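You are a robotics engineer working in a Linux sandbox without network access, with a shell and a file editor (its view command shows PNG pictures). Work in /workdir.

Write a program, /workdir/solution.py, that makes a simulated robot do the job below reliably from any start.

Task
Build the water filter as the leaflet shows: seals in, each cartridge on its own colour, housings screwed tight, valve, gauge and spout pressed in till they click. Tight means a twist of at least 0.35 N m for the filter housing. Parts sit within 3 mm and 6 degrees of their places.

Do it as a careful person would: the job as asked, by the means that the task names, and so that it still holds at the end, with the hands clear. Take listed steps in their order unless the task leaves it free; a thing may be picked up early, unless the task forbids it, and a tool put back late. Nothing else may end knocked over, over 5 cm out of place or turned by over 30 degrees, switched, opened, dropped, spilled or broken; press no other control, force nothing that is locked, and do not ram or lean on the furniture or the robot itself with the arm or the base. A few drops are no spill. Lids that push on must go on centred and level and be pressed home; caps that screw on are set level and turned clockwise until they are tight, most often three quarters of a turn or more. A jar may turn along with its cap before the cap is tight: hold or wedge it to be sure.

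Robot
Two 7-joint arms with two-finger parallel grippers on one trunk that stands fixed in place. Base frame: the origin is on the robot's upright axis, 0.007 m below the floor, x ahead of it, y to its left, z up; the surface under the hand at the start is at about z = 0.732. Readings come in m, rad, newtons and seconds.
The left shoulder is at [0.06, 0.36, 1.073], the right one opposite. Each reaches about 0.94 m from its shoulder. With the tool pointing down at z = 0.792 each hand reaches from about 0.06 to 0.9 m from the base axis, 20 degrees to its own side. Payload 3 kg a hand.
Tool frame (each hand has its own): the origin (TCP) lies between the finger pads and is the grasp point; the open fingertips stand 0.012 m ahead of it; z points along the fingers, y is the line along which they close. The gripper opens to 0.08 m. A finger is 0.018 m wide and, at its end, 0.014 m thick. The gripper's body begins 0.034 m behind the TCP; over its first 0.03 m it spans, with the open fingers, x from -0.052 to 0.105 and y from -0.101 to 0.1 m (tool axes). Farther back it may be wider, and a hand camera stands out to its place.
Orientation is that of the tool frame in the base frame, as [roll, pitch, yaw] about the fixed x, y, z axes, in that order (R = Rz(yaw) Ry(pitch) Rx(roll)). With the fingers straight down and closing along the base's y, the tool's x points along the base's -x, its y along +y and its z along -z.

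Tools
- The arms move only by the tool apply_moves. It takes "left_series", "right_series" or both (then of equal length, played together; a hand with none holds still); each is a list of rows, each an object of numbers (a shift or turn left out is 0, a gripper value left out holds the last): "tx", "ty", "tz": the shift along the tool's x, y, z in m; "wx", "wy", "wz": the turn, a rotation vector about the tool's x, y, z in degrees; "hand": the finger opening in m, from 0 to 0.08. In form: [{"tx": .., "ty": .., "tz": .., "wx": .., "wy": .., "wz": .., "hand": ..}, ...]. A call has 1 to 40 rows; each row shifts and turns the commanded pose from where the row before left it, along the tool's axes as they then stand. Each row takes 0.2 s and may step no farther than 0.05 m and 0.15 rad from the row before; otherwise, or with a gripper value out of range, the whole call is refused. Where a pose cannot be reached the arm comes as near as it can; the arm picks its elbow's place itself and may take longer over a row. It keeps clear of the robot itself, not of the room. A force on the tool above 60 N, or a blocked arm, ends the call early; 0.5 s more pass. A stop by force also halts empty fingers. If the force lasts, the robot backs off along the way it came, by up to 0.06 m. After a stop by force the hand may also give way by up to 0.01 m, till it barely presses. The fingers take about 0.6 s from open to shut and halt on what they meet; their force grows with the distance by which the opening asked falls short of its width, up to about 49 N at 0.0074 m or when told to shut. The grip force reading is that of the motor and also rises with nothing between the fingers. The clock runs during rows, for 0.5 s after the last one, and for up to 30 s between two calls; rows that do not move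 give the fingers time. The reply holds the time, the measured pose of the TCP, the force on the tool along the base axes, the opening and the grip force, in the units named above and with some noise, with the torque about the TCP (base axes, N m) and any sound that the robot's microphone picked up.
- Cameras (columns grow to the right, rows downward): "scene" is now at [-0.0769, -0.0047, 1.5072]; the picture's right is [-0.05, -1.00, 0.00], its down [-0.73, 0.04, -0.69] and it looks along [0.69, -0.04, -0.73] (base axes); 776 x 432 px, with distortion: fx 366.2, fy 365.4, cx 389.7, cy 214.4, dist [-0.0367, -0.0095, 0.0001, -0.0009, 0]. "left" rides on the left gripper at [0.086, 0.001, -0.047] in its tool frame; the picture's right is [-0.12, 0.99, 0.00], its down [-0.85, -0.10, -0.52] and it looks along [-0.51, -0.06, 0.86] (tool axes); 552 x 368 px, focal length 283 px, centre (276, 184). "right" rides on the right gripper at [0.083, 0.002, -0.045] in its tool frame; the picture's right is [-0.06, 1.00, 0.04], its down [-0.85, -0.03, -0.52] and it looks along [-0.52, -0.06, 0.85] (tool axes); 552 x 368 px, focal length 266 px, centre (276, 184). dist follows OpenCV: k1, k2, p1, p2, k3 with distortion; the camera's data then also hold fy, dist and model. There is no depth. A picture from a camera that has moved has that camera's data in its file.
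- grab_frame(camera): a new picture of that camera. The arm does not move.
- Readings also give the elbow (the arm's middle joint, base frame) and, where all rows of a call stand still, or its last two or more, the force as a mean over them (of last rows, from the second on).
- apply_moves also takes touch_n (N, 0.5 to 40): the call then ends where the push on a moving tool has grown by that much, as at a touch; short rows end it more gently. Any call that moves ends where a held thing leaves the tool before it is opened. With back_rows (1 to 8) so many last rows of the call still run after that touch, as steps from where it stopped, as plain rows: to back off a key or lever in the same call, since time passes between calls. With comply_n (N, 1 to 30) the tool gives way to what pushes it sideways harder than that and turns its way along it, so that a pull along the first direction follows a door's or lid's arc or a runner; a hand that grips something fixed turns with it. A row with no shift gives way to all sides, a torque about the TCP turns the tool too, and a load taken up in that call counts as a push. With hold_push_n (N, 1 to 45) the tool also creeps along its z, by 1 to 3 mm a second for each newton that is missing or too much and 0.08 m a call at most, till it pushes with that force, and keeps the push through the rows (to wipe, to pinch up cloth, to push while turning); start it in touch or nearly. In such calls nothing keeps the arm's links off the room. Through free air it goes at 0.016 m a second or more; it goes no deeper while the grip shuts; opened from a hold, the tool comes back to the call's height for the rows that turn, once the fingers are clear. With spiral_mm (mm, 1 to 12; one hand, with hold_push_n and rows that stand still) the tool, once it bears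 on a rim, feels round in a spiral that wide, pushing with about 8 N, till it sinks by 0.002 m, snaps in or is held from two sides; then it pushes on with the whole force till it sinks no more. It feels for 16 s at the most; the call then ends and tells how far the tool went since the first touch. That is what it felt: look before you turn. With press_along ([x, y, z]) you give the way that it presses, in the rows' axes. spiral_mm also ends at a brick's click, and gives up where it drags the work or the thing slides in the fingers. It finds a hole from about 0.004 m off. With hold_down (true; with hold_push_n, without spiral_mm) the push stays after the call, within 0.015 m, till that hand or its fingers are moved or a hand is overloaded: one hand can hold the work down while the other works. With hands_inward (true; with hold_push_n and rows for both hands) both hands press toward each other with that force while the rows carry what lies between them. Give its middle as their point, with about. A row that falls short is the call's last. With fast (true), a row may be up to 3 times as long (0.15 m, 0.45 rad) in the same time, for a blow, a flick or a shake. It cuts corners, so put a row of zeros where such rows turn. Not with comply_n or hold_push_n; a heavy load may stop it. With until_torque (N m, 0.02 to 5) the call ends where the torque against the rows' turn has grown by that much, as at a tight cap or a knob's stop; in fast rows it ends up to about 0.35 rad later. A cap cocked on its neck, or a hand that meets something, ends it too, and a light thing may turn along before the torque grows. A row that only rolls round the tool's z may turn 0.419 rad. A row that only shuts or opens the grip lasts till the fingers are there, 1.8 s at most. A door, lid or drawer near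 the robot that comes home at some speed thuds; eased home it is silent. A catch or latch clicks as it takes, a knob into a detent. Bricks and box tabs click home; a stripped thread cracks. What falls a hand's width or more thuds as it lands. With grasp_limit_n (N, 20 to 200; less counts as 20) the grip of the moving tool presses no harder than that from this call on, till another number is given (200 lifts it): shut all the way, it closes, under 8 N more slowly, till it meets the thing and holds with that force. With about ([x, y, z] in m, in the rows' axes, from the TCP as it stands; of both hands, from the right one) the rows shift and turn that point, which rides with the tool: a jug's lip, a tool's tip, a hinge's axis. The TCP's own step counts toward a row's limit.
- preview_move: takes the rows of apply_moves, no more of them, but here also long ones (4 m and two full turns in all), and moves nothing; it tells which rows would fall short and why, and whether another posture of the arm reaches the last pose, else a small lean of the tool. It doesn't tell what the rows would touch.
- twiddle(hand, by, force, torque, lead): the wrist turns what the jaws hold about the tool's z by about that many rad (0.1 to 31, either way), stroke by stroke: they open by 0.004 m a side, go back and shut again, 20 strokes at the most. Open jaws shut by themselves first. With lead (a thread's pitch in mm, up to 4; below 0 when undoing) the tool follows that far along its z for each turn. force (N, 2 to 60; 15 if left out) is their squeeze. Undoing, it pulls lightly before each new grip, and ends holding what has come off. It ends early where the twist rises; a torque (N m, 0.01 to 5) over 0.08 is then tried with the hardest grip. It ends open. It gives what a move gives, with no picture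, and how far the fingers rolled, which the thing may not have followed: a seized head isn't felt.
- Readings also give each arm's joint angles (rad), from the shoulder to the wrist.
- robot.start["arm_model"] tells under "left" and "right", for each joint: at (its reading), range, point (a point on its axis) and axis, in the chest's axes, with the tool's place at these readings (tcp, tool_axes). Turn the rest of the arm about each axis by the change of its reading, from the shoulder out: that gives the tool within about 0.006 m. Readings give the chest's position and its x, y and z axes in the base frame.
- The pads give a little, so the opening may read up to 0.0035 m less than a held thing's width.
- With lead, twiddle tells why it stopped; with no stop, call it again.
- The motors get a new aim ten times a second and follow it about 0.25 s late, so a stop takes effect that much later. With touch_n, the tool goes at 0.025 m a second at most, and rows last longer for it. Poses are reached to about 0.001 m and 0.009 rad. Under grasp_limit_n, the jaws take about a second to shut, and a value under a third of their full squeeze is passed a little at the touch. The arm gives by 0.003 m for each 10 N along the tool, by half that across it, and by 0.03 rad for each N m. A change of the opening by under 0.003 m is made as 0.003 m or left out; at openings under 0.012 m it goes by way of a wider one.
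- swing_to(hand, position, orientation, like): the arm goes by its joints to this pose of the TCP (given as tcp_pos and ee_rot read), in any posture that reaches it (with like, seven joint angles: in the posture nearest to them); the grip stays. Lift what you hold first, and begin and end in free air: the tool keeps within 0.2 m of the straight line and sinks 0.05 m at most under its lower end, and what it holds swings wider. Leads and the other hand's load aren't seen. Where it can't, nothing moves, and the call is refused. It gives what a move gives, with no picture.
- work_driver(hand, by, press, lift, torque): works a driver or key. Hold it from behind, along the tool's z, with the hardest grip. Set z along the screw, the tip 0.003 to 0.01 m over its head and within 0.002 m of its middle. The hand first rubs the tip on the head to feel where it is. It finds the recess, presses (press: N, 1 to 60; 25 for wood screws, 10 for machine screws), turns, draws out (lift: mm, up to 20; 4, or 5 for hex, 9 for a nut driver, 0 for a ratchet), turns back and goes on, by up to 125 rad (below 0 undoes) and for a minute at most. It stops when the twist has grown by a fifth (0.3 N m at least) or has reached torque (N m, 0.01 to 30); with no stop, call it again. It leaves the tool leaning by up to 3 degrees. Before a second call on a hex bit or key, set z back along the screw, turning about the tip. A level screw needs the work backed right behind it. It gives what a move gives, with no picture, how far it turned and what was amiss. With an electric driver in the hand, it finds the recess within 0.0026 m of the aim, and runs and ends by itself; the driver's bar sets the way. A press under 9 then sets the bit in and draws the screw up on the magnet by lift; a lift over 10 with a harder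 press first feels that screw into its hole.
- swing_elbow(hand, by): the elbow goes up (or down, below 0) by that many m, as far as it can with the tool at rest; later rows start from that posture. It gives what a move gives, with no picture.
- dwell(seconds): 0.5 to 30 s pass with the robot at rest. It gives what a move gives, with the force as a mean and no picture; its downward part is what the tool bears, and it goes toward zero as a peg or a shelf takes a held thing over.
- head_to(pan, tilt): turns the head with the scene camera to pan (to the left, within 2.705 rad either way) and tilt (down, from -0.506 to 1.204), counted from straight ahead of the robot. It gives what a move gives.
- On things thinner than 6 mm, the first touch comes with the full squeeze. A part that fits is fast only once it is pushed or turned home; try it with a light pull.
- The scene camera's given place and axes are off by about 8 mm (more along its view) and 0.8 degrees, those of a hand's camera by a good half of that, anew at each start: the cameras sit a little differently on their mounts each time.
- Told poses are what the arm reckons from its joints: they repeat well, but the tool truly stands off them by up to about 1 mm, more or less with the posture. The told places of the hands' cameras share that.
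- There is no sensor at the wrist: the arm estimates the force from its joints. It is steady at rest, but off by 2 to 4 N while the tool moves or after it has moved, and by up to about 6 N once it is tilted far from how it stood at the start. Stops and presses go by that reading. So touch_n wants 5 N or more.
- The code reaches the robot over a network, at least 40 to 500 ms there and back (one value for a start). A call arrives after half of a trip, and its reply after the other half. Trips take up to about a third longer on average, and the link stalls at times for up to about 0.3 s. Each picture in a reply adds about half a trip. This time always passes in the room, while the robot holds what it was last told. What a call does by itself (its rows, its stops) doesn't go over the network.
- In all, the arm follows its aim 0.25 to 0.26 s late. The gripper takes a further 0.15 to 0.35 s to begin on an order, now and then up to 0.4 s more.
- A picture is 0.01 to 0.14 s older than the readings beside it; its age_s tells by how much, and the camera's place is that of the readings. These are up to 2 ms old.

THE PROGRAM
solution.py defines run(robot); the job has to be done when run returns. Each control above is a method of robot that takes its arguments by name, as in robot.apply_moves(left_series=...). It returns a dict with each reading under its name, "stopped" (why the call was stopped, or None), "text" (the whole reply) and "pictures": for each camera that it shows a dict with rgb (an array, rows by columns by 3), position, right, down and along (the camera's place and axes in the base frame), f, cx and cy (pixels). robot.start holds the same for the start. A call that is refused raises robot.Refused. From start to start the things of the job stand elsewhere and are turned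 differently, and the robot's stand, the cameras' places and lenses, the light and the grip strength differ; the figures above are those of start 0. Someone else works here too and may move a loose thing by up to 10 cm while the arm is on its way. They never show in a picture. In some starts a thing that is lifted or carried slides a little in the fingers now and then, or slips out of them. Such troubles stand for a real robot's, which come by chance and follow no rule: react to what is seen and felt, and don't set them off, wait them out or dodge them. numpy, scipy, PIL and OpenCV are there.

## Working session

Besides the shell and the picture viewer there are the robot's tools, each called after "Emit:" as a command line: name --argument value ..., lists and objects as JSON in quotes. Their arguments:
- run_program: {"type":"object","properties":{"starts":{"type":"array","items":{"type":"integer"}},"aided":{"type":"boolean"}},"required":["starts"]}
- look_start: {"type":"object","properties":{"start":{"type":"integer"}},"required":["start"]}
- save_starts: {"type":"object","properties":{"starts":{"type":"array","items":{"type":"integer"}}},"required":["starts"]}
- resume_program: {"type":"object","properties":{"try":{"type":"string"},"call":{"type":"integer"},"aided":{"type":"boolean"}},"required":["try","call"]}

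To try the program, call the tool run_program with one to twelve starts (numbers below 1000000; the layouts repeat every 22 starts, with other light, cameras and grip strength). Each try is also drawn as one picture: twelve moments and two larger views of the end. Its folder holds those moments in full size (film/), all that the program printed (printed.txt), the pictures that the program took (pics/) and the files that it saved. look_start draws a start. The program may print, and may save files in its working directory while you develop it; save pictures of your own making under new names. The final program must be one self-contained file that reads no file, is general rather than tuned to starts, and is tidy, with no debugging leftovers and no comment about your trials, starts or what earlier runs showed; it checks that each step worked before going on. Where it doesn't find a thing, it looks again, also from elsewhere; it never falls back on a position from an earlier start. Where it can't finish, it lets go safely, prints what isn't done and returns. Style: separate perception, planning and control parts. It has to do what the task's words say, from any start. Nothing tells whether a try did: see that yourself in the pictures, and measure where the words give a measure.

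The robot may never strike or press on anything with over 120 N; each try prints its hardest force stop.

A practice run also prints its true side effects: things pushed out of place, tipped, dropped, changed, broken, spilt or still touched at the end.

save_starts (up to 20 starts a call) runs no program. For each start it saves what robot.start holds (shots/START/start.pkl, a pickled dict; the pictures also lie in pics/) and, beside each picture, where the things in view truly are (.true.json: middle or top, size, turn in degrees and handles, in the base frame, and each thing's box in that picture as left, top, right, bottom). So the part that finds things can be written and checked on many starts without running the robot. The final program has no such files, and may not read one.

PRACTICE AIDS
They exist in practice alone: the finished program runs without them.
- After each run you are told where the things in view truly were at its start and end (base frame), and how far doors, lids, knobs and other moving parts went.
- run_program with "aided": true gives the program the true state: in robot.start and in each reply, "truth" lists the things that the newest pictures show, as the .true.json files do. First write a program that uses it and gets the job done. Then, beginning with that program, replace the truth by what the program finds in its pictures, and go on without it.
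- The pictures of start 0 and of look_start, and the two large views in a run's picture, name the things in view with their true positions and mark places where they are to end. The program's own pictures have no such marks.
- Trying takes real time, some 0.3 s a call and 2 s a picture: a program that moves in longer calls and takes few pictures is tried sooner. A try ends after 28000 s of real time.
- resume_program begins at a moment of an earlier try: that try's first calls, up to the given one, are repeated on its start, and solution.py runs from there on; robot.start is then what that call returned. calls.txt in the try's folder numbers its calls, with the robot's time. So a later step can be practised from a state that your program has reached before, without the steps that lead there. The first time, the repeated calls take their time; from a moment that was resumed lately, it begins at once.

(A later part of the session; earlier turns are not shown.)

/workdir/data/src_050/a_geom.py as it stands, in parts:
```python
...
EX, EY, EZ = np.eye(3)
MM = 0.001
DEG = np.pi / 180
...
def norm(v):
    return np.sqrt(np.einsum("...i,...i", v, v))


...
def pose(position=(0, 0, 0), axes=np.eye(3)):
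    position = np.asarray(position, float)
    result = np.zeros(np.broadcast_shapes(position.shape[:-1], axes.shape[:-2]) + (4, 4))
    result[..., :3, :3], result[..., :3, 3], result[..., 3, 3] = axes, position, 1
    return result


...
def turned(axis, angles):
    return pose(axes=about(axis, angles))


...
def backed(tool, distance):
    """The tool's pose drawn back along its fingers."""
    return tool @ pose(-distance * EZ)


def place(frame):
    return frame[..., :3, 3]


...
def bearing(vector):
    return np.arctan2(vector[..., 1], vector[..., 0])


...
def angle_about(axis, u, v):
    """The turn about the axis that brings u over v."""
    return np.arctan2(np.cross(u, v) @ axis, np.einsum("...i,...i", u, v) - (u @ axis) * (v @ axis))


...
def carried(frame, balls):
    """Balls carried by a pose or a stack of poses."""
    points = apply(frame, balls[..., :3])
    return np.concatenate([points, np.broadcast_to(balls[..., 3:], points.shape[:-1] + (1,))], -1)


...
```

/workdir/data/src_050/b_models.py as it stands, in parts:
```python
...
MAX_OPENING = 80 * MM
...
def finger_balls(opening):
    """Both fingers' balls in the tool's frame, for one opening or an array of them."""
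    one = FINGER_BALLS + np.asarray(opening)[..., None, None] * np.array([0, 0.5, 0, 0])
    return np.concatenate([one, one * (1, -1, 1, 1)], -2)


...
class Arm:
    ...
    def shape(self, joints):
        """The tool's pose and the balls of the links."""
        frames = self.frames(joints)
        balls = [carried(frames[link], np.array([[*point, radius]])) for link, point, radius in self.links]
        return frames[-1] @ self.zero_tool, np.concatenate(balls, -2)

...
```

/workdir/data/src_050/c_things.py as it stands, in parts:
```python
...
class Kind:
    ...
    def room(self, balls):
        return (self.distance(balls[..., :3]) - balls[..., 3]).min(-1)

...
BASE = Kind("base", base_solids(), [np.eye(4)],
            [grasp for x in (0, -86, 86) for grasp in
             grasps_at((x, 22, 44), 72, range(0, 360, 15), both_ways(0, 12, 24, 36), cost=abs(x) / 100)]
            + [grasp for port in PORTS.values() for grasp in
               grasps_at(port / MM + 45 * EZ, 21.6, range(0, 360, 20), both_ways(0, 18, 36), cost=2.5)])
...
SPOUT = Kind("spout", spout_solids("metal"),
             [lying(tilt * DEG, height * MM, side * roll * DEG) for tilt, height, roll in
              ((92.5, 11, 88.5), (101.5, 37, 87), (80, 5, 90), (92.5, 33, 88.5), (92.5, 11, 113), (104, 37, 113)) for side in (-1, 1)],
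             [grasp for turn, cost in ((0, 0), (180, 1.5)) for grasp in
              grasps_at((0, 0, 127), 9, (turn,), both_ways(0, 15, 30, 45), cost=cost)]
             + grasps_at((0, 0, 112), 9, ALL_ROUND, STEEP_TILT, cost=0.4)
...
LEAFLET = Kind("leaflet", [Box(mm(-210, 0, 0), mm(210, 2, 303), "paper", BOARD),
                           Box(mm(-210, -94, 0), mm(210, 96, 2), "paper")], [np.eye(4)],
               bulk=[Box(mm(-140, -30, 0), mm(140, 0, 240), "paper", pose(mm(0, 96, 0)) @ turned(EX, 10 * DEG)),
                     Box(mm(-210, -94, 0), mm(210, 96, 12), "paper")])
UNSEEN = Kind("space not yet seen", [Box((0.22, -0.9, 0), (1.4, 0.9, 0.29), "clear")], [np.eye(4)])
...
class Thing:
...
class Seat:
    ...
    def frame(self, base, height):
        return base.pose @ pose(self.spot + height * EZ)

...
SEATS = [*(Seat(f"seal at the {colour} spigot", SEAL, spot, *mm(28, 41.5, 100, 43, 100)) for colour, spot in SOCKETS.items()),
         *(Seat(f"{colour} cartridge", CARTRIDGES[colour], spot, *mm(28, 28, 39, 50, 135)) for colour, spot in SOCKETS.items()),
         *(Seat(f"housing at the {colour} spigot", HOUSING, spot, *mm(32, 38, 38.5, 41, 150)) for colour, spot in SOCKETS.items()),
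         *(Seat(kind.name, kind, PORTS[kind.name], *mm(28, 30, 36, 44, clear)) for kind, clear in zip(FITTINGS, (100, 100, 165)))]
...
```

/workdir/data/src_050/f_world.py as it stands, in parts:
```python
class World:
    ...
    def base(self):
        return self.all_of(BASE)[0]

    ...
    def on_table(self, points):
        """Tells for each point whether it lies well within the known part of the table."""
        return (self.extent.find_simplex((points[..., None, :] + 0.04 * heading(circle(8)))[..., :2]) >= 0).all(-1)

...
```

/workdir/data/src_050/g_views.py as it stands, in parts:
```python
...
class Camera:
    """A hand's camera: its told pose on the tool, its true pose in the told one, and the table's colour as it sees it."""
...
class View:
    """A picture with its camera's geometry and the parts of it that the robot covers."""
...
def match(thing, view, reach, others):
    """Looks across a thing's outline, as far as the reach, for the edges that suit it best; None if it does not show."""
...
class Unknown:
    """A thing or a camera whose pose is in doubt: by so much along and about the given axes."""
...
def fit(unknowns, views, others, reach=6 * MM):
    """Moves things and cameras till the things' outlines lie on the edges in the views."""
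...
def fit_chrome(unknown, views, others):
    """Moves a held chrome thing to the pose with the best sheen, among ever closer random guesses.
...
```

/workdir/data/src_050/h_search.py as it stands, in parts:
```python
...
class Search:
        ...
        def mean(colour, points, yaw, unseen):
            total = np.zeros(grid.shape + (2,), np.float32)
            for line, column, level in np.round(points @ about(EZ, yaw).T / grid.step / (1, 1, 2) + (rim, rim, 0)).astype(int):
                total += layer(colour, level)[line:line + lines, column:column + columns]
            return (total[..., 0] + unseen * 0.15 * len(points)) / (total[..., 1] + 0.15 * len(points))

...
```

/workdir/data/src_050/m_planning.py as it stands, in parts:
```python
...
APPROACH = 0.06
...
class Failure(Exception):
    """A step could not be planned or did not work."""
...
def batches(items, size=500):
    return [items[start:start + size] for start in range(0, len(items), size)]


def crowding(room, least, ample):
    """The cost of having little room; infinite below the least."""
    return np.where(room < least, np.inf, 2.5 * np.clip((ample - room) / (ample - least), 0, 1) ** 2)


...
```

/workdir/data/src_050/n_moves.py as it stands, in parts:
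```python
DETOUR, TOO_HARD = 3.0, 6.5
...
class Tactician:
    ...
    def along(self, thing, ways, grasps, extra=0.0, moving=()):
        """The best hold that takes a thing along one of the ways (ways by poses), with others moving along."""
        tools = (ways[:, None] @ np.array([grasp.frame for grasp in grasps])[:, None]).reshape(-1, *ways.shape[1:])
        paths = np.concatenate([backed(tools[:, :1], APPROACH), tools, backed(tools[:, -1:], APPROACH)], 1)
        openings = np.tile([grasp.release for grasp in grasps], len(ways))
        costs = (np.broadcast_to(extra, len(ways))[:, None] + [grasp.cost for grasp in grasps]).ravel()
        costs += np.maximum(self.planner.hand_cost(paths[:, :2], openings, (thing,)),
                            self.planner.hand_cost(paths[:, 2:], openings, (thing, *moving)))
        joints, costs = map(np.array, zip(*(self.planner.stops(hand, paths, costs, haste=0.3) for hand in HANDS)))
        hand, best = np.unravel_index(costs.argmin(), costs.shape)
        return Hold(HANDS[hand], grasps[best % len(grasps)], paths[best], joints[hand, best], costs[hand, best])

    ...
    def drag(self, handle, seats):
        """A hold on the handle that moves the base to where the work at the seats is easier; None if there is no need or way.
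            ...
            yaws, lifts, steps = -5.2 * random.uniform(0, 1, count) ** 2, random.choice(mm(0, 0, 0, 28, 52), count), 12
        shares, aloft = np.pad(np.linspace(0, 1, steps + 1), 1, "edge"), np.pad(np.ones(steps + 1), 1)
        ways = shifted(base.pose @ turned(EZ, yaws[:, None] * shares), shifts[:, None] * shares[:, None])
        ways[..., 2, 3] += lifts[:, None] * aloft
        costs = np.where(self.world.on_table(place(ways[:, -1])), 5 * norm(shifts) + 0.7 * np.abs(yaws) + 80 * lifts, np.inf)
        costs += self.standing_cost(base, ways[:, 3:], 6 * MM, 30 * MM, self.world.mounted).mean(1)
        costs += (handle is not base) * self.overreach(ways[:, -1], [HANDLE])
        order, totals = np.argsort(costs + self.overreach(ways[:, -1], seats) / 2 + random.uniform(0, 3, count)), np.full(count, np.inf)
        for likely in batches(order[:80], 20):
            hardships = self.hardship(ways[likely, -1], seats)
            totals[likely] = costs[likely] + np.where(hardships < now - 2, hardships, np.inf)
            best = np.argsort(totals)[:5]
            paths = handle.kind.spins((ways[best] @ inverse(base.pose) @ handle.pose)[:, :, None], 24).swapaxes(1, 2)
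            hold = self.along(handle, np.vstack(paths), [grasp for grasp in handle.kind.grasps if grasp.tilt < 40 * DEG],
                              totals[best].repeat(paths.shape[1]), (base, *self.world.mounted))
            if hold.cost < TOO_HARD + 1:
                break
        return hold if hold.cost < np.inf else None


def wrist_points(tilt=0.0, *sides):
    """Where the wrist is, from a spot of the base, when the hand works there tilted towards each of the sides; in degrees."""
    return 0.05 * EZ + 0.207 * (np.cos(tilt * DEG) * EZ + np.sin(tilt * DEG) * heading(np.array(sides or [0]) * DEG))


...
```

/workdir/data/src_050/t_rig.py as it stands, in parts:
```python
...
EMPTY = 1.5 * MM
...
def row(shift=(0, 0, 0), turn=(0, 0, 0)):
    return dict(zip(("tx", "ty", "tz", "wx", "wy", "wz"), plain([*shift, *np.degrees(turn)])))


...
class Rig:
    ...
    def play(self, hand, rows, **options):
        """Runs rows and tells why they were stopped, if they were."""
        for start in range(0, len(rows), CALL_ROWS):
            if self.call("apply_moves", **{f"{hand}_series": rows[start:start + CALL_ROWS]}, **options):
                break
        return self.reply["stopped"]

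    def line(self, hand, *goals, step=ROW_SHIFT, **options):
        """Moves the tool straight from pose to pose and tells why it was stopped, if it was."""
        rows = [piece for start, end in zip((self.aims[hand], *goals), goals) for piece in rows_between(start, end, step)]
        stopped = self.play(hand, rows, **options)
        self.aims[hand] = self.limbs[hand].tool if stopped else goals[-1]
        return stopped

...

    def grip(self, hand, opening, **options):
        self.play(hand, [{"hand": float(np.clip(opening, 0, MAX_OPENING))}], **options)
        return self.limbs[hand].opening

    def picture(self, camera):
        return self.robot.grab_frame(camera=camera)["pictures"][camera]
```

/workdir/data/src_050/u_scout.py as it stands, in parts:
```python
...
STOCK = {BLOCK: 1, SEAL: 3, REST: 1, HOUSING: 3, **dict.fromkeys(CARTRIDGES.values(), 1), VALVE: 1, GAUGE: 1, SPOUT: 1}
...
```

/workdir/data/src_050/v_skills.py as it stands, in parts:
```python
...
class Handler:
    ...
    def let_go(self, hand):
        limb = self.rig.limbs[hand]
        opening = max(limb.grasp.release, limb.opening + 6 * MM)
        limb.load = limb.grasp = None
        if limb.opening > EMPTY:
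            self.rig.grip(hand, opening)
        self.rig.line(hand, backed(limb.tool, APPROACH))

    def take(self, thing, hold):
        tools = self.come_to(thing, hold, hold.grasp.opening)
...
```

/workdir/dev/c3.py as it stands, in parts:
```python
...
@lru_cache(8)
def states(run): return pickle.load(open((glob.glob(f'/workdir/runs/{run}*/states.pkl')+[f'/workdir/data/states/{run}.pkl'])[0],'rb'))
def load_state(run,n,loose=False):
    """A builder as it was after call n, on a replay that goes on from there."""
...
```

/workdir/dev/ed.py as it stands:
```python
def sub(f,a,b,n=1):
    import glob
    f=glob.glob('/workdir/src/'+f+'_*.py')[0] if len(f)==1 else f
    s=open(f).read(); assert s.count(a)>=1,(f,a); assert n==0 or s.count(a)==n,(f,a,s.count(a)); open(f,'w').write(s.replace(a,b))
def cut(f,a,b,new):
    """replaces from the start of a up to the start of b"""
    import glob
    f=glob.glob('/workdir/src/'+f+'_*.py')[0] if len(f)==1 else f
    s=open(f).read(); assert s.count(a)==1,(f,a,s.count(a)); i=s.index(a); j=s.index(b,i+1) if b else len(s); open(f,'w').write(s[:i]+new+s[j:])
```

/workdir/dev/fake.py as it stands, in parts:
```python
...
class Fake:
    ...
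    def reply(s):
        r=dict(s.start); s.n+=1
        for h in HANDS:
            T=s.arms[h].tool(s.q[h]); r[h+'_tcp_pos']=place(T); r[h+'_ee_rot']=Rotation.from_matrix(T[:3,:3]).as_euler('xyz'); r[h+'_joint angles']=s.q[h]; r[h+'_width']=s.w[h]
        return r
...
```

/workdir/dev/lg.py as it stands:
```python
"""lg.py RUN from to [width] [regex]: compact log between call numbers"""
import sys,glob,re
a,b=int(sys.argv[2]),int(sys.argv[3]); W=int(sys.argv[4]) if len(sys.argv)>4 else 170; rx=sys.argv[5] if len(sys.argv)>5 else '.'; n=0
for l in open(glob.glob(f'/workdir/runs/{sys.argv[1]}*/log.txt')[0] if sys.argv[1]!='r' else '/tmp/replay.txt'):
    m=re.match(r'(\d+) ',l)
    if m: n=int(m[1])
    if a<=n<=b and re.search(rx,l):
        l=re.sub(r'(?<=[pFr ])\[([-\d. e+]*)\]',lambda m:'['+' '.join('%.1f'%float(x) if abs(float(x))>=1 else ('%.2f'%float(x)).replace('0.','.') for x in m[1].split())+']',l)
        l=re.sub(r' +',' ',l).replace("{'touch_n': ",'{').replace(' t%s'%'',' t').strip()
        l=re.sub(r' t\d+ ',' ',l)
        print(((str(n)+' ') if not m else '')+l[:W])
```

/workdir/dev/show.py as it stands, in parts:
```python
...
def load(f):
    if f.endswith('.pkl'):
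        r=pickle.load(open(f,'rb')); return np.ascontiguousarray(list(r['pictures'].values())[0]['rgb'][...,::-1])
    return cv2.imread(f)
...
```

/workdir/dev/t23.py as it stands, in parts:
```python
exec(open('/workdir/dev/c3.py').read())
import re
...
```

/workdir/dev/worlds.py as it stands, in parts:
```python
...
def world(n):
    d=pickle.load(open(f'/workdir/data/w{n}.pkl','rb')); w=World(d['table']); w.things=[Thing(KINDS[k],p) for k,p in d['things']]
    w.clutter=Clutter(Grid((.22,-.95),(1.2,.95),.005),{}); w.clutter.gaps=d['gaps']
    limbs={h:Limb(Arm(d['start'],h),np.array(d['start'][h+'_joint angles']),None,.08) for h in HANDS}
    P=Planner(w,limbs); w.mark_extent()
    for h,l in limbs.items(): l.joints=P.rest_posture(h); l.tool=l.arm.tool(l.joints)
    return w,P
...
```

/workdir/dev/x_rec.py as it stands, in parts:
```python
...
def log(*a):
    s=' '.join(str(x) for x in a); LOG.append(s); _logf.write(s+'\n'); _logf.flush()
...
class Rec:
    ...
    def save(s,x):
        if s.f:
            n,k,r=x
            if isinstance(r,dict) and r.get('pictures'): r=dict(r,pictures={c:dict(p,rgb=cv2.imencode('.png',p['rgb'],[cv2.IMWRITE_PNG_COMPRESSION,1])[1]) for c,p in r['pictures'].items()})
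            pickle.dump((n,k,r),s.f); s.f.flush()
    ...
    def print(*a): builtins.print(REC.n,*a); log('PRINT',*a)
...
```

View /workdir/dev/a.png

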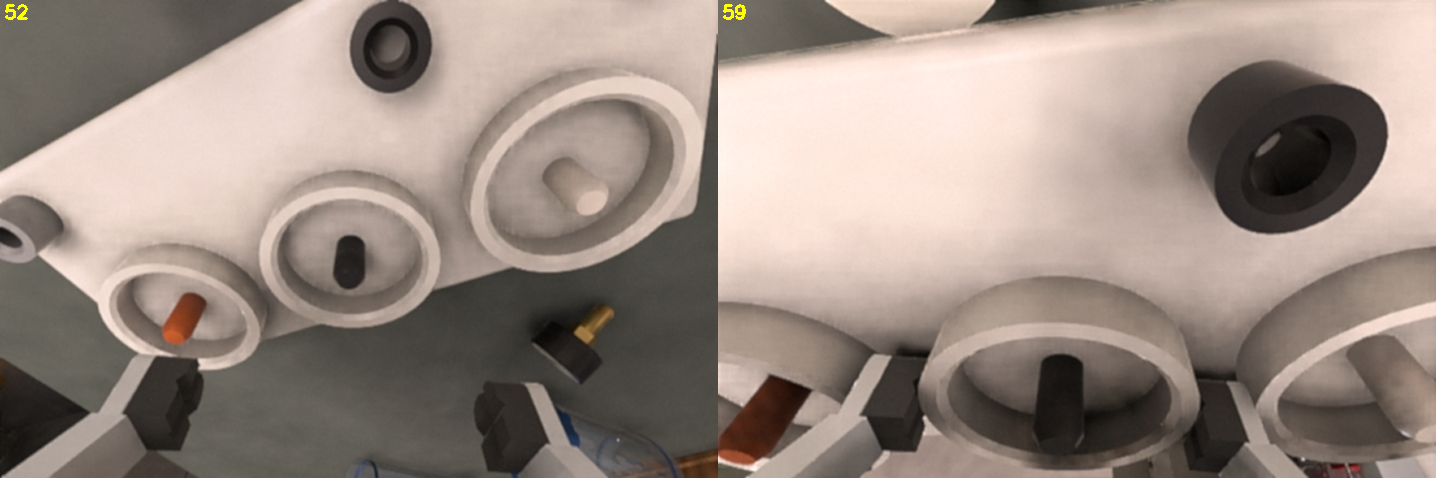

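```bash
cd /workdir && grep -H "passed its limit" runs/*/log.txt | sed 's/(the readings.*//; s/runs.//; s/.log.txt//' | cut -c1-250; echo; grep -H " grip .*stopped" runs/*/log.txt | sed 's/runs.//; s/.log.txt//' | cut -c1-260 | head; python dev/lg.py 044_start104 93 96 330
```

```text
027_start18:59 l rows6 {'touch_n': 7.0} t124 p[508.4 200.6 771.1] F[-0.1  1.7  1.8] T[-0.13 -0.08 -0.02] w5.5 ['stops so far: 1, the hardest at 60 N', 'stopped in row 6 (left hand): F passed its limit at 60 N 
033_start23:594 r swing  t1282 p[464.5 -44.1 819.7] F[-1.9 -2.6  0.4] T[ 0.25 -0.15 -0.27] w31.8 ['stopped (right hand): F passed its limit at 60 N 
033_start23:PRINT valve: the right arm was stopped on its way: stopped (right hand): the force on the tool passed its limit at 60 N 
033_start25:118 r rows10  t272 p[ 607.1 -237.1  787.5] F[-1.1  0.3  6.3] T[ 0.03 -0.1   0.28] w21.6 ['stopped in row 10 (right hand): F passed its limit at 61 N 
034_start16:309 r rows13 {'touch_n': 40} t614 p[ 734.9 -288.5  762. ] F[-2.7  3.3  2.5] T[-0.38  0.06  0.33] w21.3 ['stopped in row 13 (right hand): F passed its limit at 66 N 
039_start15:138 l rows2 {'touch_n': 8.0} t312 p[490.3  84.6 782.9] F[-1.4  0.5 -0.6] T[-0.02 -0.18  0.  ] w15.8 ['stopped in row 2 (left hand): F passed its limit at 60 N 
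042_start79:247 r rows12 {'touch_n': 32} t560 p[ 804.5 -188.8  777.5] F[-1.1  0.3  2. ] T[-0.2   0.51 -0.14] w21.8 ['stopped in row 11 (right hand): F passed its limit at 100 N 
042_start79:441 r swing  t989 p[ 643.1 -486.2  998.6] F[ 1.2 -2.2 -0.3] T[0.25 0.46 0.22] w68.6 ['hardest press of base, trunk or arm so far: 68 N', 'stopped (right hand): F passed its limit at 180 N 
042_start79:PRINT black cartridge: the right arm was stopped on its way: stopped (right hand): the force on the tool passed its limit at 180 N 
042_start79:728 r swing  t1679 p[ 554.5 -566.1  979. ] F[ 0.6 -1.7 -2.3] T[ 0.23  0.21 -0.17] w47.3 ['hardest press of base, trunk or arm so far: 68 N', 'stopped (right hand): F passed its limit at 79 N 
042_start79:PRINT white cartridge: the right arm was stopped on its way: stopped (right hand): the force on the tool passed its limit at 79 N 
042_start79:965 r swing  t2293 p[ 335.  -647.   906.3] F[ 2.7 -1.2  1.6] T[-0.26  0.63  0.52] w47.3 ['hardest press of base, trunk or arm so far: 68 N', 'stopped (right hand): F passed its limit at 179 N 
042_start79:PRINT white cartridge: the right arm was stopped on its way: stopped (right hand): the force on the tool passed its limit at 179 N 
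044_start91:82 r rows11 {'touch_n': 25} t223 p[ 521.4 -226.1  775.9] F[-0.1 -0.8  0.7] T[ 0.18 -0.04 -0.04] w22.0 ['stopped in row 11 (right hand): F passed its limit at 60 N 
050_start214:55 r rows16  t183 p[ 773.1 -256.9  761.9] F[-8.8  4.6  2.7] T[ 0.56 -1.29  0.41] w70.8 ['stopped in row 9 (right hand): F passed its limit at 60 N 
050_start214:56 r grip 80  t186 p[ 769.7 -257.8  762.5] F[-14.8   0.1   5. ] T[-0.08 -3.31 -0.29] w70.8 ['stopped in row 1 (right hand): F passed its limit at 131 N 
050_start218:162 r rows11 {'touch_n': 25} t331 p[ 731.  -396.6  768.4] F[-0.7 -0.8  0.7] T[ 0.17 -0.1   0.02] w21.9 ['stopped in row 9 (right hand): F passed its limit at 60 N 

049_start180:86 r grip 0  t206 p[802.5 -60.1 760.2] F[-0.7  0.4  2.5] T[-0.2   0.04 -0.06] w0.0 ['stopped in row 1 (right hand): the held thing left the tool; the commanded pose is now the measured one']
050_start214:56 r grip 80  t186 p[ 769.7 -257.8  762.5] F[-14.8   0.1   5. ] T[-0.08 -3.31 -0.29] w70.8 ['stopped in row 1 (right hand): F passed its limit at 131 N (the readings are from after the stop); the commanded pose is now the measured one']
93 r grip 0 p[785.0 -272.1 762.5] F[-2.4 -1.2 1.6] T[ 0.5 -0.98 0.38] w71.3
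94 r rows16 p[765.7 -247.4 764.0] F[-7.9 1.1 2.1] T[ 0.1 -0.28 -0.47] w29.4 ['stopped in row 16 (right hand): the held thing left the tool; the commanded pose is now the measured one']
95 r grip 80 p[764.0 -240.9 764.3] F[-2.8 8.2 -.10] T[ 0.32 -0.24 0.07] w78.4
96 r rows2 p[766.8 -242.9 822.9] F[.20 -1.3 -.10] T[ 0.22 -0.18 0.16] w80.0
```

```bash
cd /workdir && export OMP_NUM_THREADS=1 && cat > dev/t24.py <<'E'
exec(open('/workdir/dev/c3.py').read())
import re
for r in sorted(sum([glob.glob(f'/workdir/runs/{p}*') for p in A],[])):
    if not os.path.exists(r+'/states.pkl'): continue
    S=pickle.load(open(r+'/states.pkl','rb')); out=[]; last=0
    for l in open(r+'/log.txt'):
        m=re.match(r"(\d+) ([lr]) rows(\d+) \{'touch_n': (25|32|36|\d\d)\} t\d+ p\[(.*?)\] F\[(.*?)\]",l)
        if m:
            n=int(m[1]); z=float(m[5].split()[2]); F=[float(x) for x in m[6].split()]; row=re.search(r'in row (\d+)',l)
            out.append(('| ' if n-last>10 else '')+'%.1f/%.0f%s%s'%(z-S[n]['table']*1e3-44.1,F[2],'r'+row[1] if row else '','!' if 'limit' in l else '')); last=n
    print(os.path.basename(r)[2:].replace('_start',' '),' '.join(out))
E
python dev/t24.py 042_start79 044_start91 047 048 049 050
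```

```text
2 79 | 10.1/0r10 1.1/17 1.0/19 | 9.2/-4r11 9.4/2r10 1.1/2r11! 0.9/23 | 14.1/-1r9 10.7/3r10 0.9/22 9.5/2r13 7.4/-1r13 0.9/20 0.9/16
4 91 | -0.3/1r11! -0.3/21 | -0.2/17 0.1/3r11 | 11.7/0r9 10.7/-1r9 0.0/20 -0.1/21
7 137 | -0.1/18 -0.2/19 | 8.1/3r8 9.7/2r9 -0.1/22 0.0/22 | 11.6/1r9 12.9/3r8 12.1/4r9 12.7/4r10 10.9/4r10 11.2/-0r10 0.0/29 | -0.1/20 -0.2/19
7 138 | -0.4/15 -0.4/18 | 12.1/2r9 -0.2/17 -0.4/21 | -0.3/18 -0.3/19
7 142 | 12.5/5r8 -0.2/19 0.1/24 | 12.8/2r8 -0.1/1r11 -0.1/26 | 11.3/1r9 -0.5/16 -0.5/20
7 143 | -0.0/22 -0.0/20 | -0.0/2r11 -0.2/22 | -0.2/18 -0.3/19
7 144 | -0.1/19 -0.2/17 | 0.1/20 0.1/20 | 12.2/3r8 -0.2/16 -0.1/23
7 146 | 12.5/5r8 0.2/21 0.1/24 | 10.1/-2r9 0.2/19 0.3/25 | 0.2/16 0.1/17
7 147 | -0.3/17 -0.2/17 | -0.2/16 -0.2/19 | -0.4/14 -0.6/16
7 153 | -0.1/20 0.1/21 | 0.2/22 -0.0/21 | 11.2/-1r8 0.2/2r11 -0.1/2r12
8 161 | 0.6/19 0.6/19 | 0.8/21 0.6/20 | 0.6/18 0.6/19
8 162 | 0.0/16 0.1/16 | 0.1/20 -0.1/21 | 0.1/17 0.0/18
8 163 | -0.3/16 -0.1/18 | 12.0/2r9 -0.2/20 -0.2/23 | -0.4/16 -0.3/16
8 167 | 0.2/14 0.2/12 | 0.2/12 0.1/13 | 0.1/13 -0.0/14
8 170 | -0.3/15 0.1/15 | -0.0/16 0.1/15 | -0.2/12 -0.0/16
8 171 | 0.0/19 0.0/22 | 0.0/18 0.0/22 | -0.2/20 0.2/19
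8 173 | 12.9/4r8 0.0/20 -0.1/24 | -0.1/16 -0.2/15 | 0.0/20 -0.2/19
8 174 | 0.1/16 0.2/15 | -0.2/15 0.3/14 | 8.8/3r11 12.9/3r9 -0.1/22 -0.0/24
9 176 | -0.1/20 -0.4/20 | -0.2/19 -0.2/18 | 11.2/-1r9 0.2/19 0.1/21
9 177 | 0.9/4r11 0.8/3r11 | 0.7/4r11 0.7/2r11 | 12.8/4r8 10.4/2r9 0.7/28 0.5/30
9 178 | -0.1/20 -0.1/20 | -0.1/19 -0.1/19 | -0.1/20 0.0/20
9 179 | -0.1/20 -0.1/21 | -0.1/18 -0.1/22 | -0.2/16 0.1/15
9 180 | -0.2/16 -0.3/17 | 10.2/2r9 10.7/1r9 -0.1/22 -0.2/25 | 12.2/5r9 -0.1/19 0.0/22
9 189 | 0.4/17 0.4/18 | 0.7/18 0.3/15 | 0.2/16 0.2/16
9 192 | 0.3/17 0.2/3r11 | 0.0/18 0.0/18 | 0.0/17 0.1/16
9 194 | 11.3/5r9 0.1/4r11 -0.0/4r12 | 0.2/19 0.2/18 | 7.2/1r10 -0.2/21 -0.0/25
0 189 | 0.6/16 0.5/15 | 0.7/17 0.4/16 | 0.5/19 0.5/16
0 204 | -0.2/19 -0.3/17 | -0.2/17 -0.1/18 | 12.3/3r8 -0.2/23 -0.1/25
0 205 | -0.2/16 0.1/18 | -0.2/18 -0.1/19 | -0.2/15 0.0/16
0 206 | -0.2/16 -0.2/17 | 0.1/16 -0.2/16 | -0.3/15 -0.1/16
0 207 | -0.0/20 -0.1/1r11 | -0.0/17 -0.2/16 | -0.1/16 -0.2/16
0 214 
0 217 | -0.2/16 0.0/16 | -0.3/16 -0.3/16 | -0.1/18 -0.4/16
0 218 | -0.4/16 -0.4/16 | -0.3/18 -0.2/16 | -0.1/1r9! -0.1/18
```

```bash
cd /workdir && export OMP_NUM_THREADS=1 && python - <<'E'
exec(open('dev/ed.py').read())
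sub('n','''        """The best hold that takes a thing along one of the ways (ways by poses), with others moving along."""''',
'''        """The best hold that takes a thing along one of the ways (ways by poses), with others moving along.

        Extra costs may be given by grasp and way.
        """''')
sub('n','''        costs = (np.broadcast_to(extra, len(ways))[:, None] + [grasp.cost for grasp in grasps]).ravel()''',
'''        costs = (np.broadcast_to(extra, (len(grasps), len(ways))).T + [grasp.cost for grasp in grasps]).ravel()''')
cut('n','''            hold = self.along(handle, np.vstack(paths),''','''            if hold.cost < TOO_HARD + 1:''',
'''            extra = totals[best] + (jamming(grasps, yaws[best]) if handle is base else 0)
            hold = self.along(handle, np.vstack(paths), grasps, extra.repeat(paths.shape[1], -1), (base, *self.world.mounted))
''')
sub('n','''        for likely in batches(order[:80], 20):''','''        grasps = [grasp for grasp in handle.kind.grasps if grasp.tilt < 40 * DEG]
        for likely in batches(order[:80], 20):''')
sub('n','''def wrist_points(''','''def jamming(grasps, turns):
    """By grasp on the base and turn, the cost of the risk that the fingers slip round their handle and jam against a collar."""
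    slips = turned(EZ, turns[:, None] * np.linspace(0, 1, 16))
    rooms = [BASE.room(carried(pose(place(grasp.frame)) @ slips @ pose(axes=grasp.frame[:3, :3]), finger_balls(grasp.release)))
             for grasp in grasps]
    return crowding(np.min(rooms, -1), 1 * MM, 2 * MM)


def wrist_points(''')
cut('v','''        opening = max(limb.grasp.release''','''        self.rig.line(hand, backed(limb.tool, APPROACH))

    def take''','''        limb.load = None
        if limb.opening > EMPTY:
            self.rig.grip(hand, max(limb.grasp.release, limb.opening + 6 * MM))
        limb.grasp = None
''')
cut('t','''    def grip(self, hand''','''    def picture''','''    def grip(self, hand, opening):
        """Moves the fingers and tells how far apart they then are."""
        if self.play(hand, [{"hand": float(min(opening, MAX_OPENING))}]):
            self.aims[hand] = self.limbs[hand].tool
            raise Failure(f"the {hand} fingers were stopped: {self.reply['stopped']}")
        return self.limbs[hand].opening

''')
E
grep -n "\.grip(" src/*.py | grep "=" | grep -v "==" | head; cat > dev/t25.py <<'E'
exec(open('/workdir/dev/c3.py').read())
import time
for run,n in (('050_start214',49),('049_start192',51),('050_start218',49),('046_start113',50),('044_start101',111)):
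  for seed in range(2):
    b=load_state(run,n); t=b.tactician; w=b.world; t.planner.random=np.random.default_rng(seed); t0=time.time()
    h=t.drag(w.base,SEATS[6:9])
    if h:
        f=h.grasp.frame; print(run,'cost %.1f w%.0f x%.0f dir %.0f tilt %.0f turn %.0f shift %.0f  %.0fs'%(h.cost,h.grasp.width*1e3,f[0,3]*1e3,bearing(f[:3,1])/DEG%180,h.grasp.tilt/DEG,angle_about(EZ,h.tools[1][:3,1],h.tools[-2][:3,1])/DEG,1e3*norm(place(h.tools[-2]-h.tools[1])),time.time()-t0))
    else: print(run,None)
E
python dev/t25.py
```

```text
050_start214 cost 1.9 w72 x0 dir 60 tilt 0 turn 86 shift 47  5s
050_start214 cost 2.0 w72 x0 dir 30 tilt 0 turn 59 shift 37  5s
049_start192 cost 2.4 w72 x0 dir 60 tilt 0 turn 86 shift 47  5s
049_start192 cost 2.2 w72 x0 dir 30 tilt 0 turn 59 shift 37  5s
050_start218 cost 4.5 w22 x115 dir 110 tilt 18 turn -12 shift 189  5s
050_start218 cost 4.8 w22 x115 dir 170 tilt 18 turn -24 shift 201  5s
046_start113 None
046_start113 None
044_start101 cost 0.4 w72 x0 dir 150 tilt 0 turn -6 shift 23  6s
044_start101 cost 0.5 w72 x0 dir 150 tilt 0 turn -12 shift 38  6s
```

```bash
cd /workdir && export OMP_NUM_THREADS=1 && grep -B1 "not where" runs/050_start206/log.txt | cut -c1-170; python dev/lg.py 050_start206 685 694 210; python dev/lg.py 050_start206 744 752 210; python dev/lg.py 050_start206 935 981 210 'load|refresh spout|stroke|heard|grip|====='
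```

```text
   refresh housing moved [-0.91 -2.29  0.  ] 0.0deg sup 0.10 like 0.55  TE [  8.2  -15.84  -0.5 ] yaw 105.0 tilt 90
PRINT housing at the white spigot: the housing is not where it was
--
   refresh housing moved [-1.65 -0.53  0.  ] 0.6deg sup 0.21 like 0.66  TE [-12.18  -3.62  -0.2 ] yaw -162.0 tilt 90
PRINT housing at the white spigot: the housing is not where it was
685 l swing p[608.4 264.2 833.1] F[2.2 -1.2 .00] T[ 0.09 -0.18 -0.23] w17.5 q[0.05 0.83 0.02 1.46 0.28 1.64 1.64]
686 pic left
686 found gauge 0.33 [503.3 251.2 748.0]
686 found gauge 0.34 [503.3 251.2 748.0]
686 relocate gauge moved [-.55 .03 .00] 2.0deg TE [.11 -.95 .00] yaw 151.0 tilt 92
686 pick ['left tilt 54 w34 cost 0.5', 'left tilt 54 w34 cost 9.9']
687 l grip 52 p[608.3 264.1 833.0] F[2.2 -1.1 .00] T[ 0.09 -0.19 -0.2 ] w52.5
688 l swing p[517.9 297.5 796.1] F[4.3 3.2 .90] T[-0.16 0.14 -0.12] w52.5 q[-0.33 0.44 0.3 2.33 0.72 0.75 0.62]
689 pic left
689 refresh gauge moved [.41 -.00 .00] 2.1deg sup 0.61 like 0.65 TE [-.35 -.93 .00] yaw 151.0 tilt 92
690 l rows5 {8.0} p[507.6 263.5 748.0] F[.50 3.5 .50] T[-0.12 -0.15 0.13] w52.5
691 l grip 0 p[507.7 263.6 748.1] F[.40 2.7 .40] T[-0.06 -0.13 0.08] w33.0
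692 l rows5 p[507.1 263.2 817.6] F[1.4 2.9 .80] T[-0.16 -0.15 -0.17] w33.0
693 l swing p[527.9 273.5 868.2] F[1.1 2.6 1.1] T[-0.2 -0.25 -0.17] w0.0 ['heard: thud', 'stopped (left hand): the held thing left the tool; the commanded pose is now the measured one'] q[-0.25 0.18 0.39 2.46 0
693 PRINT gauge: the gauge slipped out of the fingers
694 l rows2 p[530.5 288.4 926.1] F[1.2 3.4 1.1] T[-0.29 -0.14 -0.24] w0.0
744 l rows5 {8.0} p[577.9 261.5 748.5] F[3.2 1.4 1.3] T[ 0. -0.11 -0.09] w48.0
745 l grip 0 p[578.1 261.6 748.8] F[3.3 1.2 1.3] T[ 0.02 -0.1 -0.1 ] w32.7
746 l rows5 p[578.5 262.2 818.4] F[4.2 1.0 -2.3] T[-0.21 0.1 -0.17] w32.7
747 l swing p[631.8 249.0 889.2] F[1.9 .30 -.50] T[ 0. -0.13 -0.13] w32.7 q[ 0.04 0.55 0.09 1.75 0.2 1.25 -0.43]
748 l swing p[644.7 242.7 874.9] F[.50 .00 -1.9] T[-0.05 -0.08 -0.02] w32.7 q[ 0.04 0.63 0.11 1.64 0.15 1.29 -1.04]
749 l swing p[657.4 236.7 859.9] F[3.3 -.50 -2.3] T[ 0. 0.07 -0.13] w32.7 q[ 0.03 0.72 0.15 1.53 0.09 1.35 -1.64]
750 l swing p[668.2 234.0 844.9] F[1.2 1.1 -2.9] T[-0.05 -0.13 -0.03] w32.7 q[ 0.02 0.81 0.18 1.43 0.03 1.4 -2.25]
751 l swing p[677.1 231.1 828.3] F[.00 1.4 .90] T[-0.03 -0.38 -0.05] w0.0 ['stopped (left hand): the held thing left the tool; the commanded pose is now the measured one'] q[ 0.05 0.88 0.17 1.33 0. 1.44 -2.83]
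751 PRINT gauge: the gauge slipped out of the fingers
752 l rows2 p[707.2 233.6 880.8] F[1.1 -.10 1.4] T[-0.03 -0.37 -0.14] w0.0
938 refresh spout moved [.21 -.13 .00] 0.1deg sup 0.33 like 0.46 TE [.54 .28 .10] yaw 102.0 tilt 3
940 r grip 0 p[581.2 128.9 864.5] F[-1.1 2.2 .70] T[0.07 0.09 0.26] w9.0
947 load slid [.33 -.07 .90] r[-.01 -.43 .05] in base [114.7 -44.2 164.1] r[.04 -.23 .06] sup [.28 .22 .33 .72 .61 .52] d [.17 .22 .20] TE [.14 .75 -.07] yaw 88.0 tilt 0 | base 0.41 0.75] yaw 88.0 tilt 0
952 load slid [.21 -.09 1.0] r[-.01 -.29 -.31] in base [116.2 -43.4 48.1] r[.05 -.50 .31] sup [.26 .34 .20 .63 .70 .62] d [.23 .23 .20] TE [.09 .64 1.8] yaw 88.0 tilt 0 | base 2 0.46 0.75] yaw 88.0 tilt 0
957 load slid [.19 .12 .72] r[.05 -.23 -.06] in base [115.6 -44.2 48.4] r[-.01 -.22 -.09] sup [.32 .24 .22 .71 .62 .60] d [.23 .23 .20] TE [.24 .80 1.6] yaw 87.0 tilt 0 | base 0.37 0.75] yaw 88.0 tilt 0
959 r grip 17 p[768.0 -56.0 893.6] F[-1.2 1.4 .60] T[ 0.2 -0.04 0.25] w17.0
963 refresh spout moved [.16 .07 .01] 0.9deg sup 0.48 like 0.61 [114.2 -44.2 30.3] r[-.53 .53 -.66] TE [.31 1.0 -.92] yaw 88.0 tilt 0
963 stroke 0.08 of 0.08 right tilt 0 w9 cost 0.0
964 r grip 17 p[768.1 -55.4 953.6] F[-.90 1.4 -1.1] T[ 0.05 -0.06 0.2 ] w17.0
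968 r grip 0 p[767.3 -57.0 887.7] F[-.90 2.0 1.3] T[0.03 0.01 0.31] w9.0
972 r rows1 p[767.5 -57.0 886.6] F[-3.0 .50 10.0] T[-0.01 -0.1 0.3 ] w9.0 ['heard: snap']
974 r grip 17 p[767.5 -57.0 887.8] F[-1.4 1.9 .60] T[ 0.11 -0.04 0.16] w17.0
978 refresh spout moved [-.80 .06 .00] 3.8deg sup 0.42 like 0.52 [115.6 -43.4 27.8] r[1.1 -.39 3.7] TE [-.74 .04 .12] yaw 92.0 tilt 0
```

```bash
cd /workdir && export OMP_NUM_THREADS=1 && cat dev/t11.py dev/t12.py dev/t13.py | head -80; grep -n "def fit_chrome" -B2 -A48 src/g_views.py
```

```text
import glob,re,sys
kind=sys.argv[1]
for f in sorted(glob.glob('runs/0[34]*/log.txt')):
    L=open(f).read().split('\n'); by=None; out=[]; n=0
    for l in L:
        l=re.sub(r'\s+\]',']',re.sub(r'\[\s+','[',re.sub(r'\s+',' ',l)))
        m=re.match(r' ?(\d+) ',l)
        if m: n=m.group(1)
        m=re.search(r'refresh base.*yaw (\S+)',l)
        if m: by=float(m.group(1))
        m=re.search(r'refresh %s moved .*? (\S+)deg sup (\S+).* r\[\S+ \S+ (\S+)\] TE .* yaw (\S+)'%kind,l)
        if m and by is not None:
            tr=(float(m.group(4))-by+180)%360-180; out.append('%s:%.1f/%.0f'%(n,float(m.group(3)),tr))
    if out: print(f[5:8],f[14:-8],' '.join(out[-4:]),end=' | ')
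exec(open('/workdir/dev/c3.py').read())
import re
cases=[]
for f in sorted(glob.glob('/workdir/runs/0[34]*/states.pkl')):
    run=f.split('/')[-2]; n=0; by=None
    if run<'039': continue
    for l in open(f.replace('states.pkl','log.txt')):
        m=re.match(r' *(\d+) ',l)
        if m: n=int(m.group(1))
        m=re.search(r'refresh base.*yaw (\S+)',l)
        if m: by=float(m.group(1))
        m=re.search(r'refresh spout moved .* r\[.*\] TE .* yaw (\S+) tilt (\d+)',l)
        if m and int(m.group(2))<5:
            try:
                R=records(run); calls=[i for i in range(n-6,n+1) if R[i][0]=='grab_frame'][-2:]
                b,views=views_at(run,n,calls); w=b.world; part=w.all_of(SPOUT)[0]
                b.scout.refresh(w.base,views)
                cases.append(dict(run=run,n=n,true=(float(m.group(1))-by+180)%360-180,things=[(t.kind.name,t.pose) for t in w.things],
                   views=[(v.picture,v.camera.mount,v.camera.pose,v.camera.grey,v.balls) for v in views]))
            except Exception as e: print(run,n,repr(e))
    records.cache_clear(); states.cache_clear()
pickle.dump(cases,open('/workdir/data/spouts.pkl','wb')); print(len(cases))
exec(open('/workdir/dev/c3.py').read())
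cases=pickle.load(open('/workdir/data/spouts.pkl','rb')); K={k.name:k for k in [BASE,LEAFLET,UNSEEN,*STOCK]}
E=[]
for c in cases:
    things=[Thing(K[k],p) for k,p in c['things']]; base=things[[t.kind for t in things].index(BASE)]; part=things[[t.kind for t in things].index(SPOUT)]
    views=[View(p,Camera(m,q,g),b) for p,m,q,g,b in c['views']]; P=part.pose
    tw=lambda: (angle_about(EZ,base.pose[:3,0],part.pose[:3,0])/DEG-c['true']+180)%360-180
    row=[tw()]
    fit([on_table(part,1,15,.1,2)],views,things,4*MM); row.append(tw()); Q=part.pose
    for st,sh,tu in ((P,(.6,.6,.1),(.5,.5,6)),(Q,(.6,.6,.1),(.5,.5,6)),(P,(.6,.6,.1),(.3,.3,3)),(P@turned(EZ,6*DEG),(.6,.6,.1),(.5,.5,6))):
        part.pose=st; fit_chrome(Unknown(part,sh,tu,st),views,things); row.append(tw())
    part.pose=P; fit([Unknown(part,(.6,.6,.1),(.4,.4,6),P)],views,things,4*MM); row.append(tw())
    E.append(row)
    if np.abs(row).max()>2.6: print(c['run'],c['n'],np.round(row,1),flush=True)
E=np.array(E); print('rms',np.sqrt((E**2).mean(0)).round(2),'max',np.abs(E).max(0).round(1),'med',np.median(np.abs(E),0).round(2))
314-
315-
316:def fit_chrome(unknown, views, others):
317-    """Moves a held chrome thing to the pose with the best sheen, among ever closer random guesses.
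318-
319-    It counts as having slid between the pads only where that fits clearly better.
320-    """
321-    thing, random, best = unknown.owner, np.random.default_rng(0), np.zeros((1, 6))
322-    for scatter, width in ((1, 1.6), (0.35, 1.3), (0.14, 1), (0.05, 1)):
323-        seeds = np.vstack([best, np.zeros((5, 6))])
324-        guesses = np.vstack([best, random.choice(seeds, 3000) + scatter * random.standard_t(5, (3000, 6))])
325-        frames, squares = unknown.changed(guesses * unknown.doubt), guesses ** 2
326-        scores = sheen(thing, frames, views, others, width) - 0.004 * squares.sum(1) - 0.04 * np.tanh(2 * squares[:, ::2].sum(1))
327-        best, thing.pose = guesses[np.argsort(-scores)[:25]], frames[scores.argmax()]
328-
329-
330-def fit_resting(thing, views, others, reach=6 * MM, **doubt):
331-    """Fits a thing that rests at a known height; that may give a little in the fit, for the cameras' own errors."""
332-    height = thing.middle[2]
333-    fit([on_table(thing, **{"tilt": thing.kind.wobble, **doubt})], views, others, reach)
334-    thing.pose = raised(thing.pose, height - thing.middle[2])
335-
336-
337-def in_view(thing, views, others):
338-    """Tells whether enough of a thing's outline should show in the views to judge by."""
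339-    return sum(len(found.points) for found in filter(None, (match(thing, view, MM, others) for view in views))) > 15
340-
341-
342-def support(thing, views, others):
343-    """The share of a thing's outline, colour by colour, that lies on edges in the views; less if little of it shows."""
344-    shown, met, extent = np.zeros(len(COLOURS)), np.zeros(len(COLOURS)), 0.0
345-    for found in filter(None, (match(thing, view, 1.5 * MM, others) for view in views)):
346-        scale = found.view.focal / norm(thing.middle - place(found.view.pose))
347-        close = np.exp(-0.5 * (found.errors()[0] / (0.6 + 0.2 * thing.kind.grain * scale)) ** 2)
348-        np.add.at(shown, found.colours, found.lengths)
349-        np.add.at(met, found.colours, found.lengths * found.strengths * close)
350-        extent += found.lengths.sum() / scale
351-    weights = np.sqrt(shown)
352-    return (weights * met / (shown + 3)).sum() / (weights.sum() + 1e-9) * np.tanh(extent / (3 * thing.kind.reach))
353-
354-
355-def likeness(thing, views, others):
356-    """How well the views show, colour by colour, the thing's colours where they are due."""
357-    shown, met = np.zeros((2, len(COLOURS)))
358-    for view in views:
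359-        lines, columns, colours, area = view.pixels_of(thing, others)
360-        for colour in set(colours):
361-            values = view.colours[COLOURS[colour]][lines, columns][colours == colour]
362-            shown[colour] += area * len(values)
363-            met[colour] += area * ramp(values, 0, 0.5).sum()
364-    weights = shown ** 0.3
```

```bash
cd /workdir && export OMP_NUM_THREADS=1 && cat > dev/t26.py <<'E'
exec(open('/workdir/dev/c3.py').read())
cases=pickle.load(open('/workdir/data/spouts.pkl','rb')); K={k.name:k for k in [BASE,LEAFLET,UNSEEN,*STOCK]}
E=[]
for c in cases[int(A[0])::2]:
    things=[Thing(K[k],p) for k,p in c['things']]; base=things[[t.kind for t in things].index(BASE)]; part=things[[t.kind for t in things].index(SPOUT)]
    views=[View(p,Camera(m,q,g),b) for p,m,q,g,b in c['views']]; P=part.pose
    tw=lambda: (angle_about(EZ,base.pose[:3,0],part.pose[:3,0])/DEG-c['true']+180)%360-180
    row=[tw()]
    fit([on_table(part,1,15,.1,2)],views,things,4*MM); row.append(tw())
    for sh,tu in (((.6,.6,.1),(.3,.3,3)),((.6,.6,.1),(.8,.8,3))):
        part.pose=P; fit_chrome(Unknown(part,sh,tu,P),views,things); row.append(tw())
    row.append(np.median(row[:3])); E.append(row)
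    if np.abs(row).max()>2.6: print(c['run'],c['n'],np.round(row,1),flush=True)
np.save(f'/tmp/E{A[0]}.npy',E)
E
(time python dev/t12.py) 2>&1 | tail -5; python dev/t26.py 0 > dev/o1.txt & python dev/t26.py 1 > dev/o2.txt; wait; sort dev/o1.txt dev/o2.txt; python -c "
import numpy as np
E=np.vstack([np.load('/tmp/E%d.npy'%i) for i in (0,1)]); print(len(E),'rms',np.sqrt((E**2).mean(0)).round(2),'max',np.abs(E).max(0).round(1),'med',np.median(np.abs(E),0).round(2))"
```

```text
128

real	0m47.539s
user	0m44.937s
sys	0m2.471s
040_start17 382 [-0.1  2.7  1.1  1.3  1.1]
041_start12 145 [-3.7 -3.3 -0.5  0.2 -3.3]
041_start12 158 [-4.5 -4.5  0.1  0.1 -4.5]
041_start12 180 [-4.5 -4.6  1.   0.2 -4.5]
041_start17 157 [-1.6 -2.6 -0.1  0.1 -1.6]
041_start17 170 [-4.6 -5.4  0.3  0.1 -4.6]
041_start4 264 [3.4 2.2 1.4 1.7 2.2]
041_start4 279 [5.1 7.2 0.8 0.4 5.1]
041_start4 294 [6.1 6.7 4.7 4.8 6.1]
044_start101 851 [ 0.5  3.  -2.  -2.1  0.5]
046_start120 510 [-2.4 -6.5 -1.5 -1.5 -2.4]
047_start146 722 [ 3.9  4.9 -0.  -0.1  3.9]
047_start146 738 [5.1 5.6 0.7 1.  5.1]
048_start167 1064 [-1.3 -2.2 -1.7 -4.1 -1.7]
048_start167 1190 [-2.3 -4.4 -2.5 -2.9 -2.5]
128 rms [1.55 1.86 1.04 1.16 1.53] max [6.1 7.2 4.7 4.8 6.1] med [0.69 0.78 0.64 0.71 0.69]
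```

```bash
cd /workdir && export OMP_NUM_THREADS=1 && sed -i "s#runs/0\[34\]\*#runs/0[345]*#; s#b,views=views_at(run,n,calls)#b,views=views_at(run,n-1,calls)#" dev/t12.py && sed -i "s#runs/0\[34\]\*#runs/0[345]*#" dev/t11.py && python dev/t12.py; python dev/t26.py 0 > dev/o1.txt & python dev/t26.py 1 > dev/o2.txt; wait; sort dev/o1.txt dev/o2.txt; python -c "
import numpy as np
E=np.vstack([np.load('/tmp/E%d.npy'%i) for i in (0,1)]); print(len(E),'rms',np.sqrt((E**2).mean(0)).round(2),'max',np.abs(E).max(0).round(1),'med',np.median(np.abs(E),0).round(2))"; grep -n "^def sheen" -A32 src/g_views.py
```

```text
142
040_start4 401 [-2.6 -2.  -1.2 -1.2 -2. ]
040_start4 614 [-2.6 -1.7 -2.1 -2.  -2.1]
041_start12 145 [-4.  -3.7 -0.3 -0.6 -3.7]
041_start12 158 [-4.  -4.5  0.   0.1 -4. ]
041_start12 180 [-3.  -4.5  1.2  1.1 -3. ]
041_start17 170 [-2.  -4.6  0.5  0.4 -2. ]
041_start2 166 [-2.8 -0.7  0.3  0.5 -0.7]
041_start4 264 [4.8 3.4 1.7 1.4 3.4]
041_start4 279 [3.  5.1 0.7 0.  3. ]
041_start4 294 [4.  6.1 4.6 4.8 4.6]
047_start146 722 [-0.2  3.9 -0.  -0.1 -0. ]
047_start146 738 [4.  5.1 0.5 0.7 4. ]
048_start167 1022 [-5.8 -5.1 -1.9 -2.2 -5.1]
048_start167 1064 [-1.6 -2.3 -1.3 -4.5 -1.6]
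048_start167 1190 [-5.  -5.1 -2.3 -3.  -5. ]
050_start206 963 [-0.1 -0.7 -4.4 -1.3 -0.7]
050_start206 978 [-4.  -0.3 -0.2 -0.3 -0.3]
142 rms [1.51 1.58 1.07 1.12 1.29] max [5.8 6.1 4.6 4.8 5.1] med [0.83 0.65 0.65 0.67 0.57]
300:def sheen(thing, frames, views, others, width):
301-    """For poses near a chrome thing's own, how well its outline parts streaky metal from a calmer background."""
302-    met, count, metal = np.zeros(len(frames)), 0, COLOURS.index("metal")
303-    steps, weights = width * mm(-3.6, -2.2, -0.8, 0.8, 2.2, 3.6), (0.3, 0.3, 1, -0.6, -0.4)
304-    for view in views:
305-        eye = place(view.pose)
306-        line = outline(thing, eye, 5 * MM, others)
307-        line = line[((line.sides == metal).sum(1) == 1) & view.shows(line.points)]
308-        if len(line.points):
309-            outward = unit(np.cross(line.tangents, line.points - eye)) * np.where(line.sides[:, 1:] == metal, 1, -1)
310-            points = apply(frames @ inverse(thing.pose), np.vstack(line.points[:, None] + steps[:, None] * outward[:, None]))
311-            light = sample(np.log(view.tone[..., 0] + 0.1), view.project(points)[0]).reshape(len(frames), -1, len(steps))
312-            met, count = met + (np.tanh(np.abs(np.diff(light)) / 0.12) @ weights).sum(1), count + len(line.points)
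313-    return met / (count + 40)
314-
315-
316-def fit_chrome(unknown, views, others):
317-    """Moves a held chrome thing to the pose with the best sheen, among ever closer random guesses.
318-
319-    It counts as having slid between the pads only where that fits clearly better.
320-    """
321-    thing, random, best = unknown.owner, np.random.default_rng(0), np.zeros((1, 6))
322-    for scatter, width in ((1, 1.6), (0.35, 1.3), (0.14, 1), (0.05, 1)):
323-        seeds = np.vstack([best, np.zeros((5, 6))])
324-        guesses = np.vstack([best, random.choice(seeds, 3000) + scatter * random.standard_t(5, (3000, 6))])
325-        frames, squares = unknown.changed(guesses * unknown.doubt), guesses ** 2
326-        scores = sheen(thing, frames, views, others, width) - 0.004 * squares.sum(1) - 0.04 * np.tanh(2 * squares[:, ::2].sum(1))
327-        best, thing.pose = guesses[np.argsort(-scores)[:25]], frames[scores.argmax()]
328-
329-
330-def fit_resting(thing, views, others, reach=6 * MM, **doubt):
331-    """Fits a thing that rests at a known height; that may give a little in the fit, for the cameras' own errors."""
332-    height = thing.middle[2]
```

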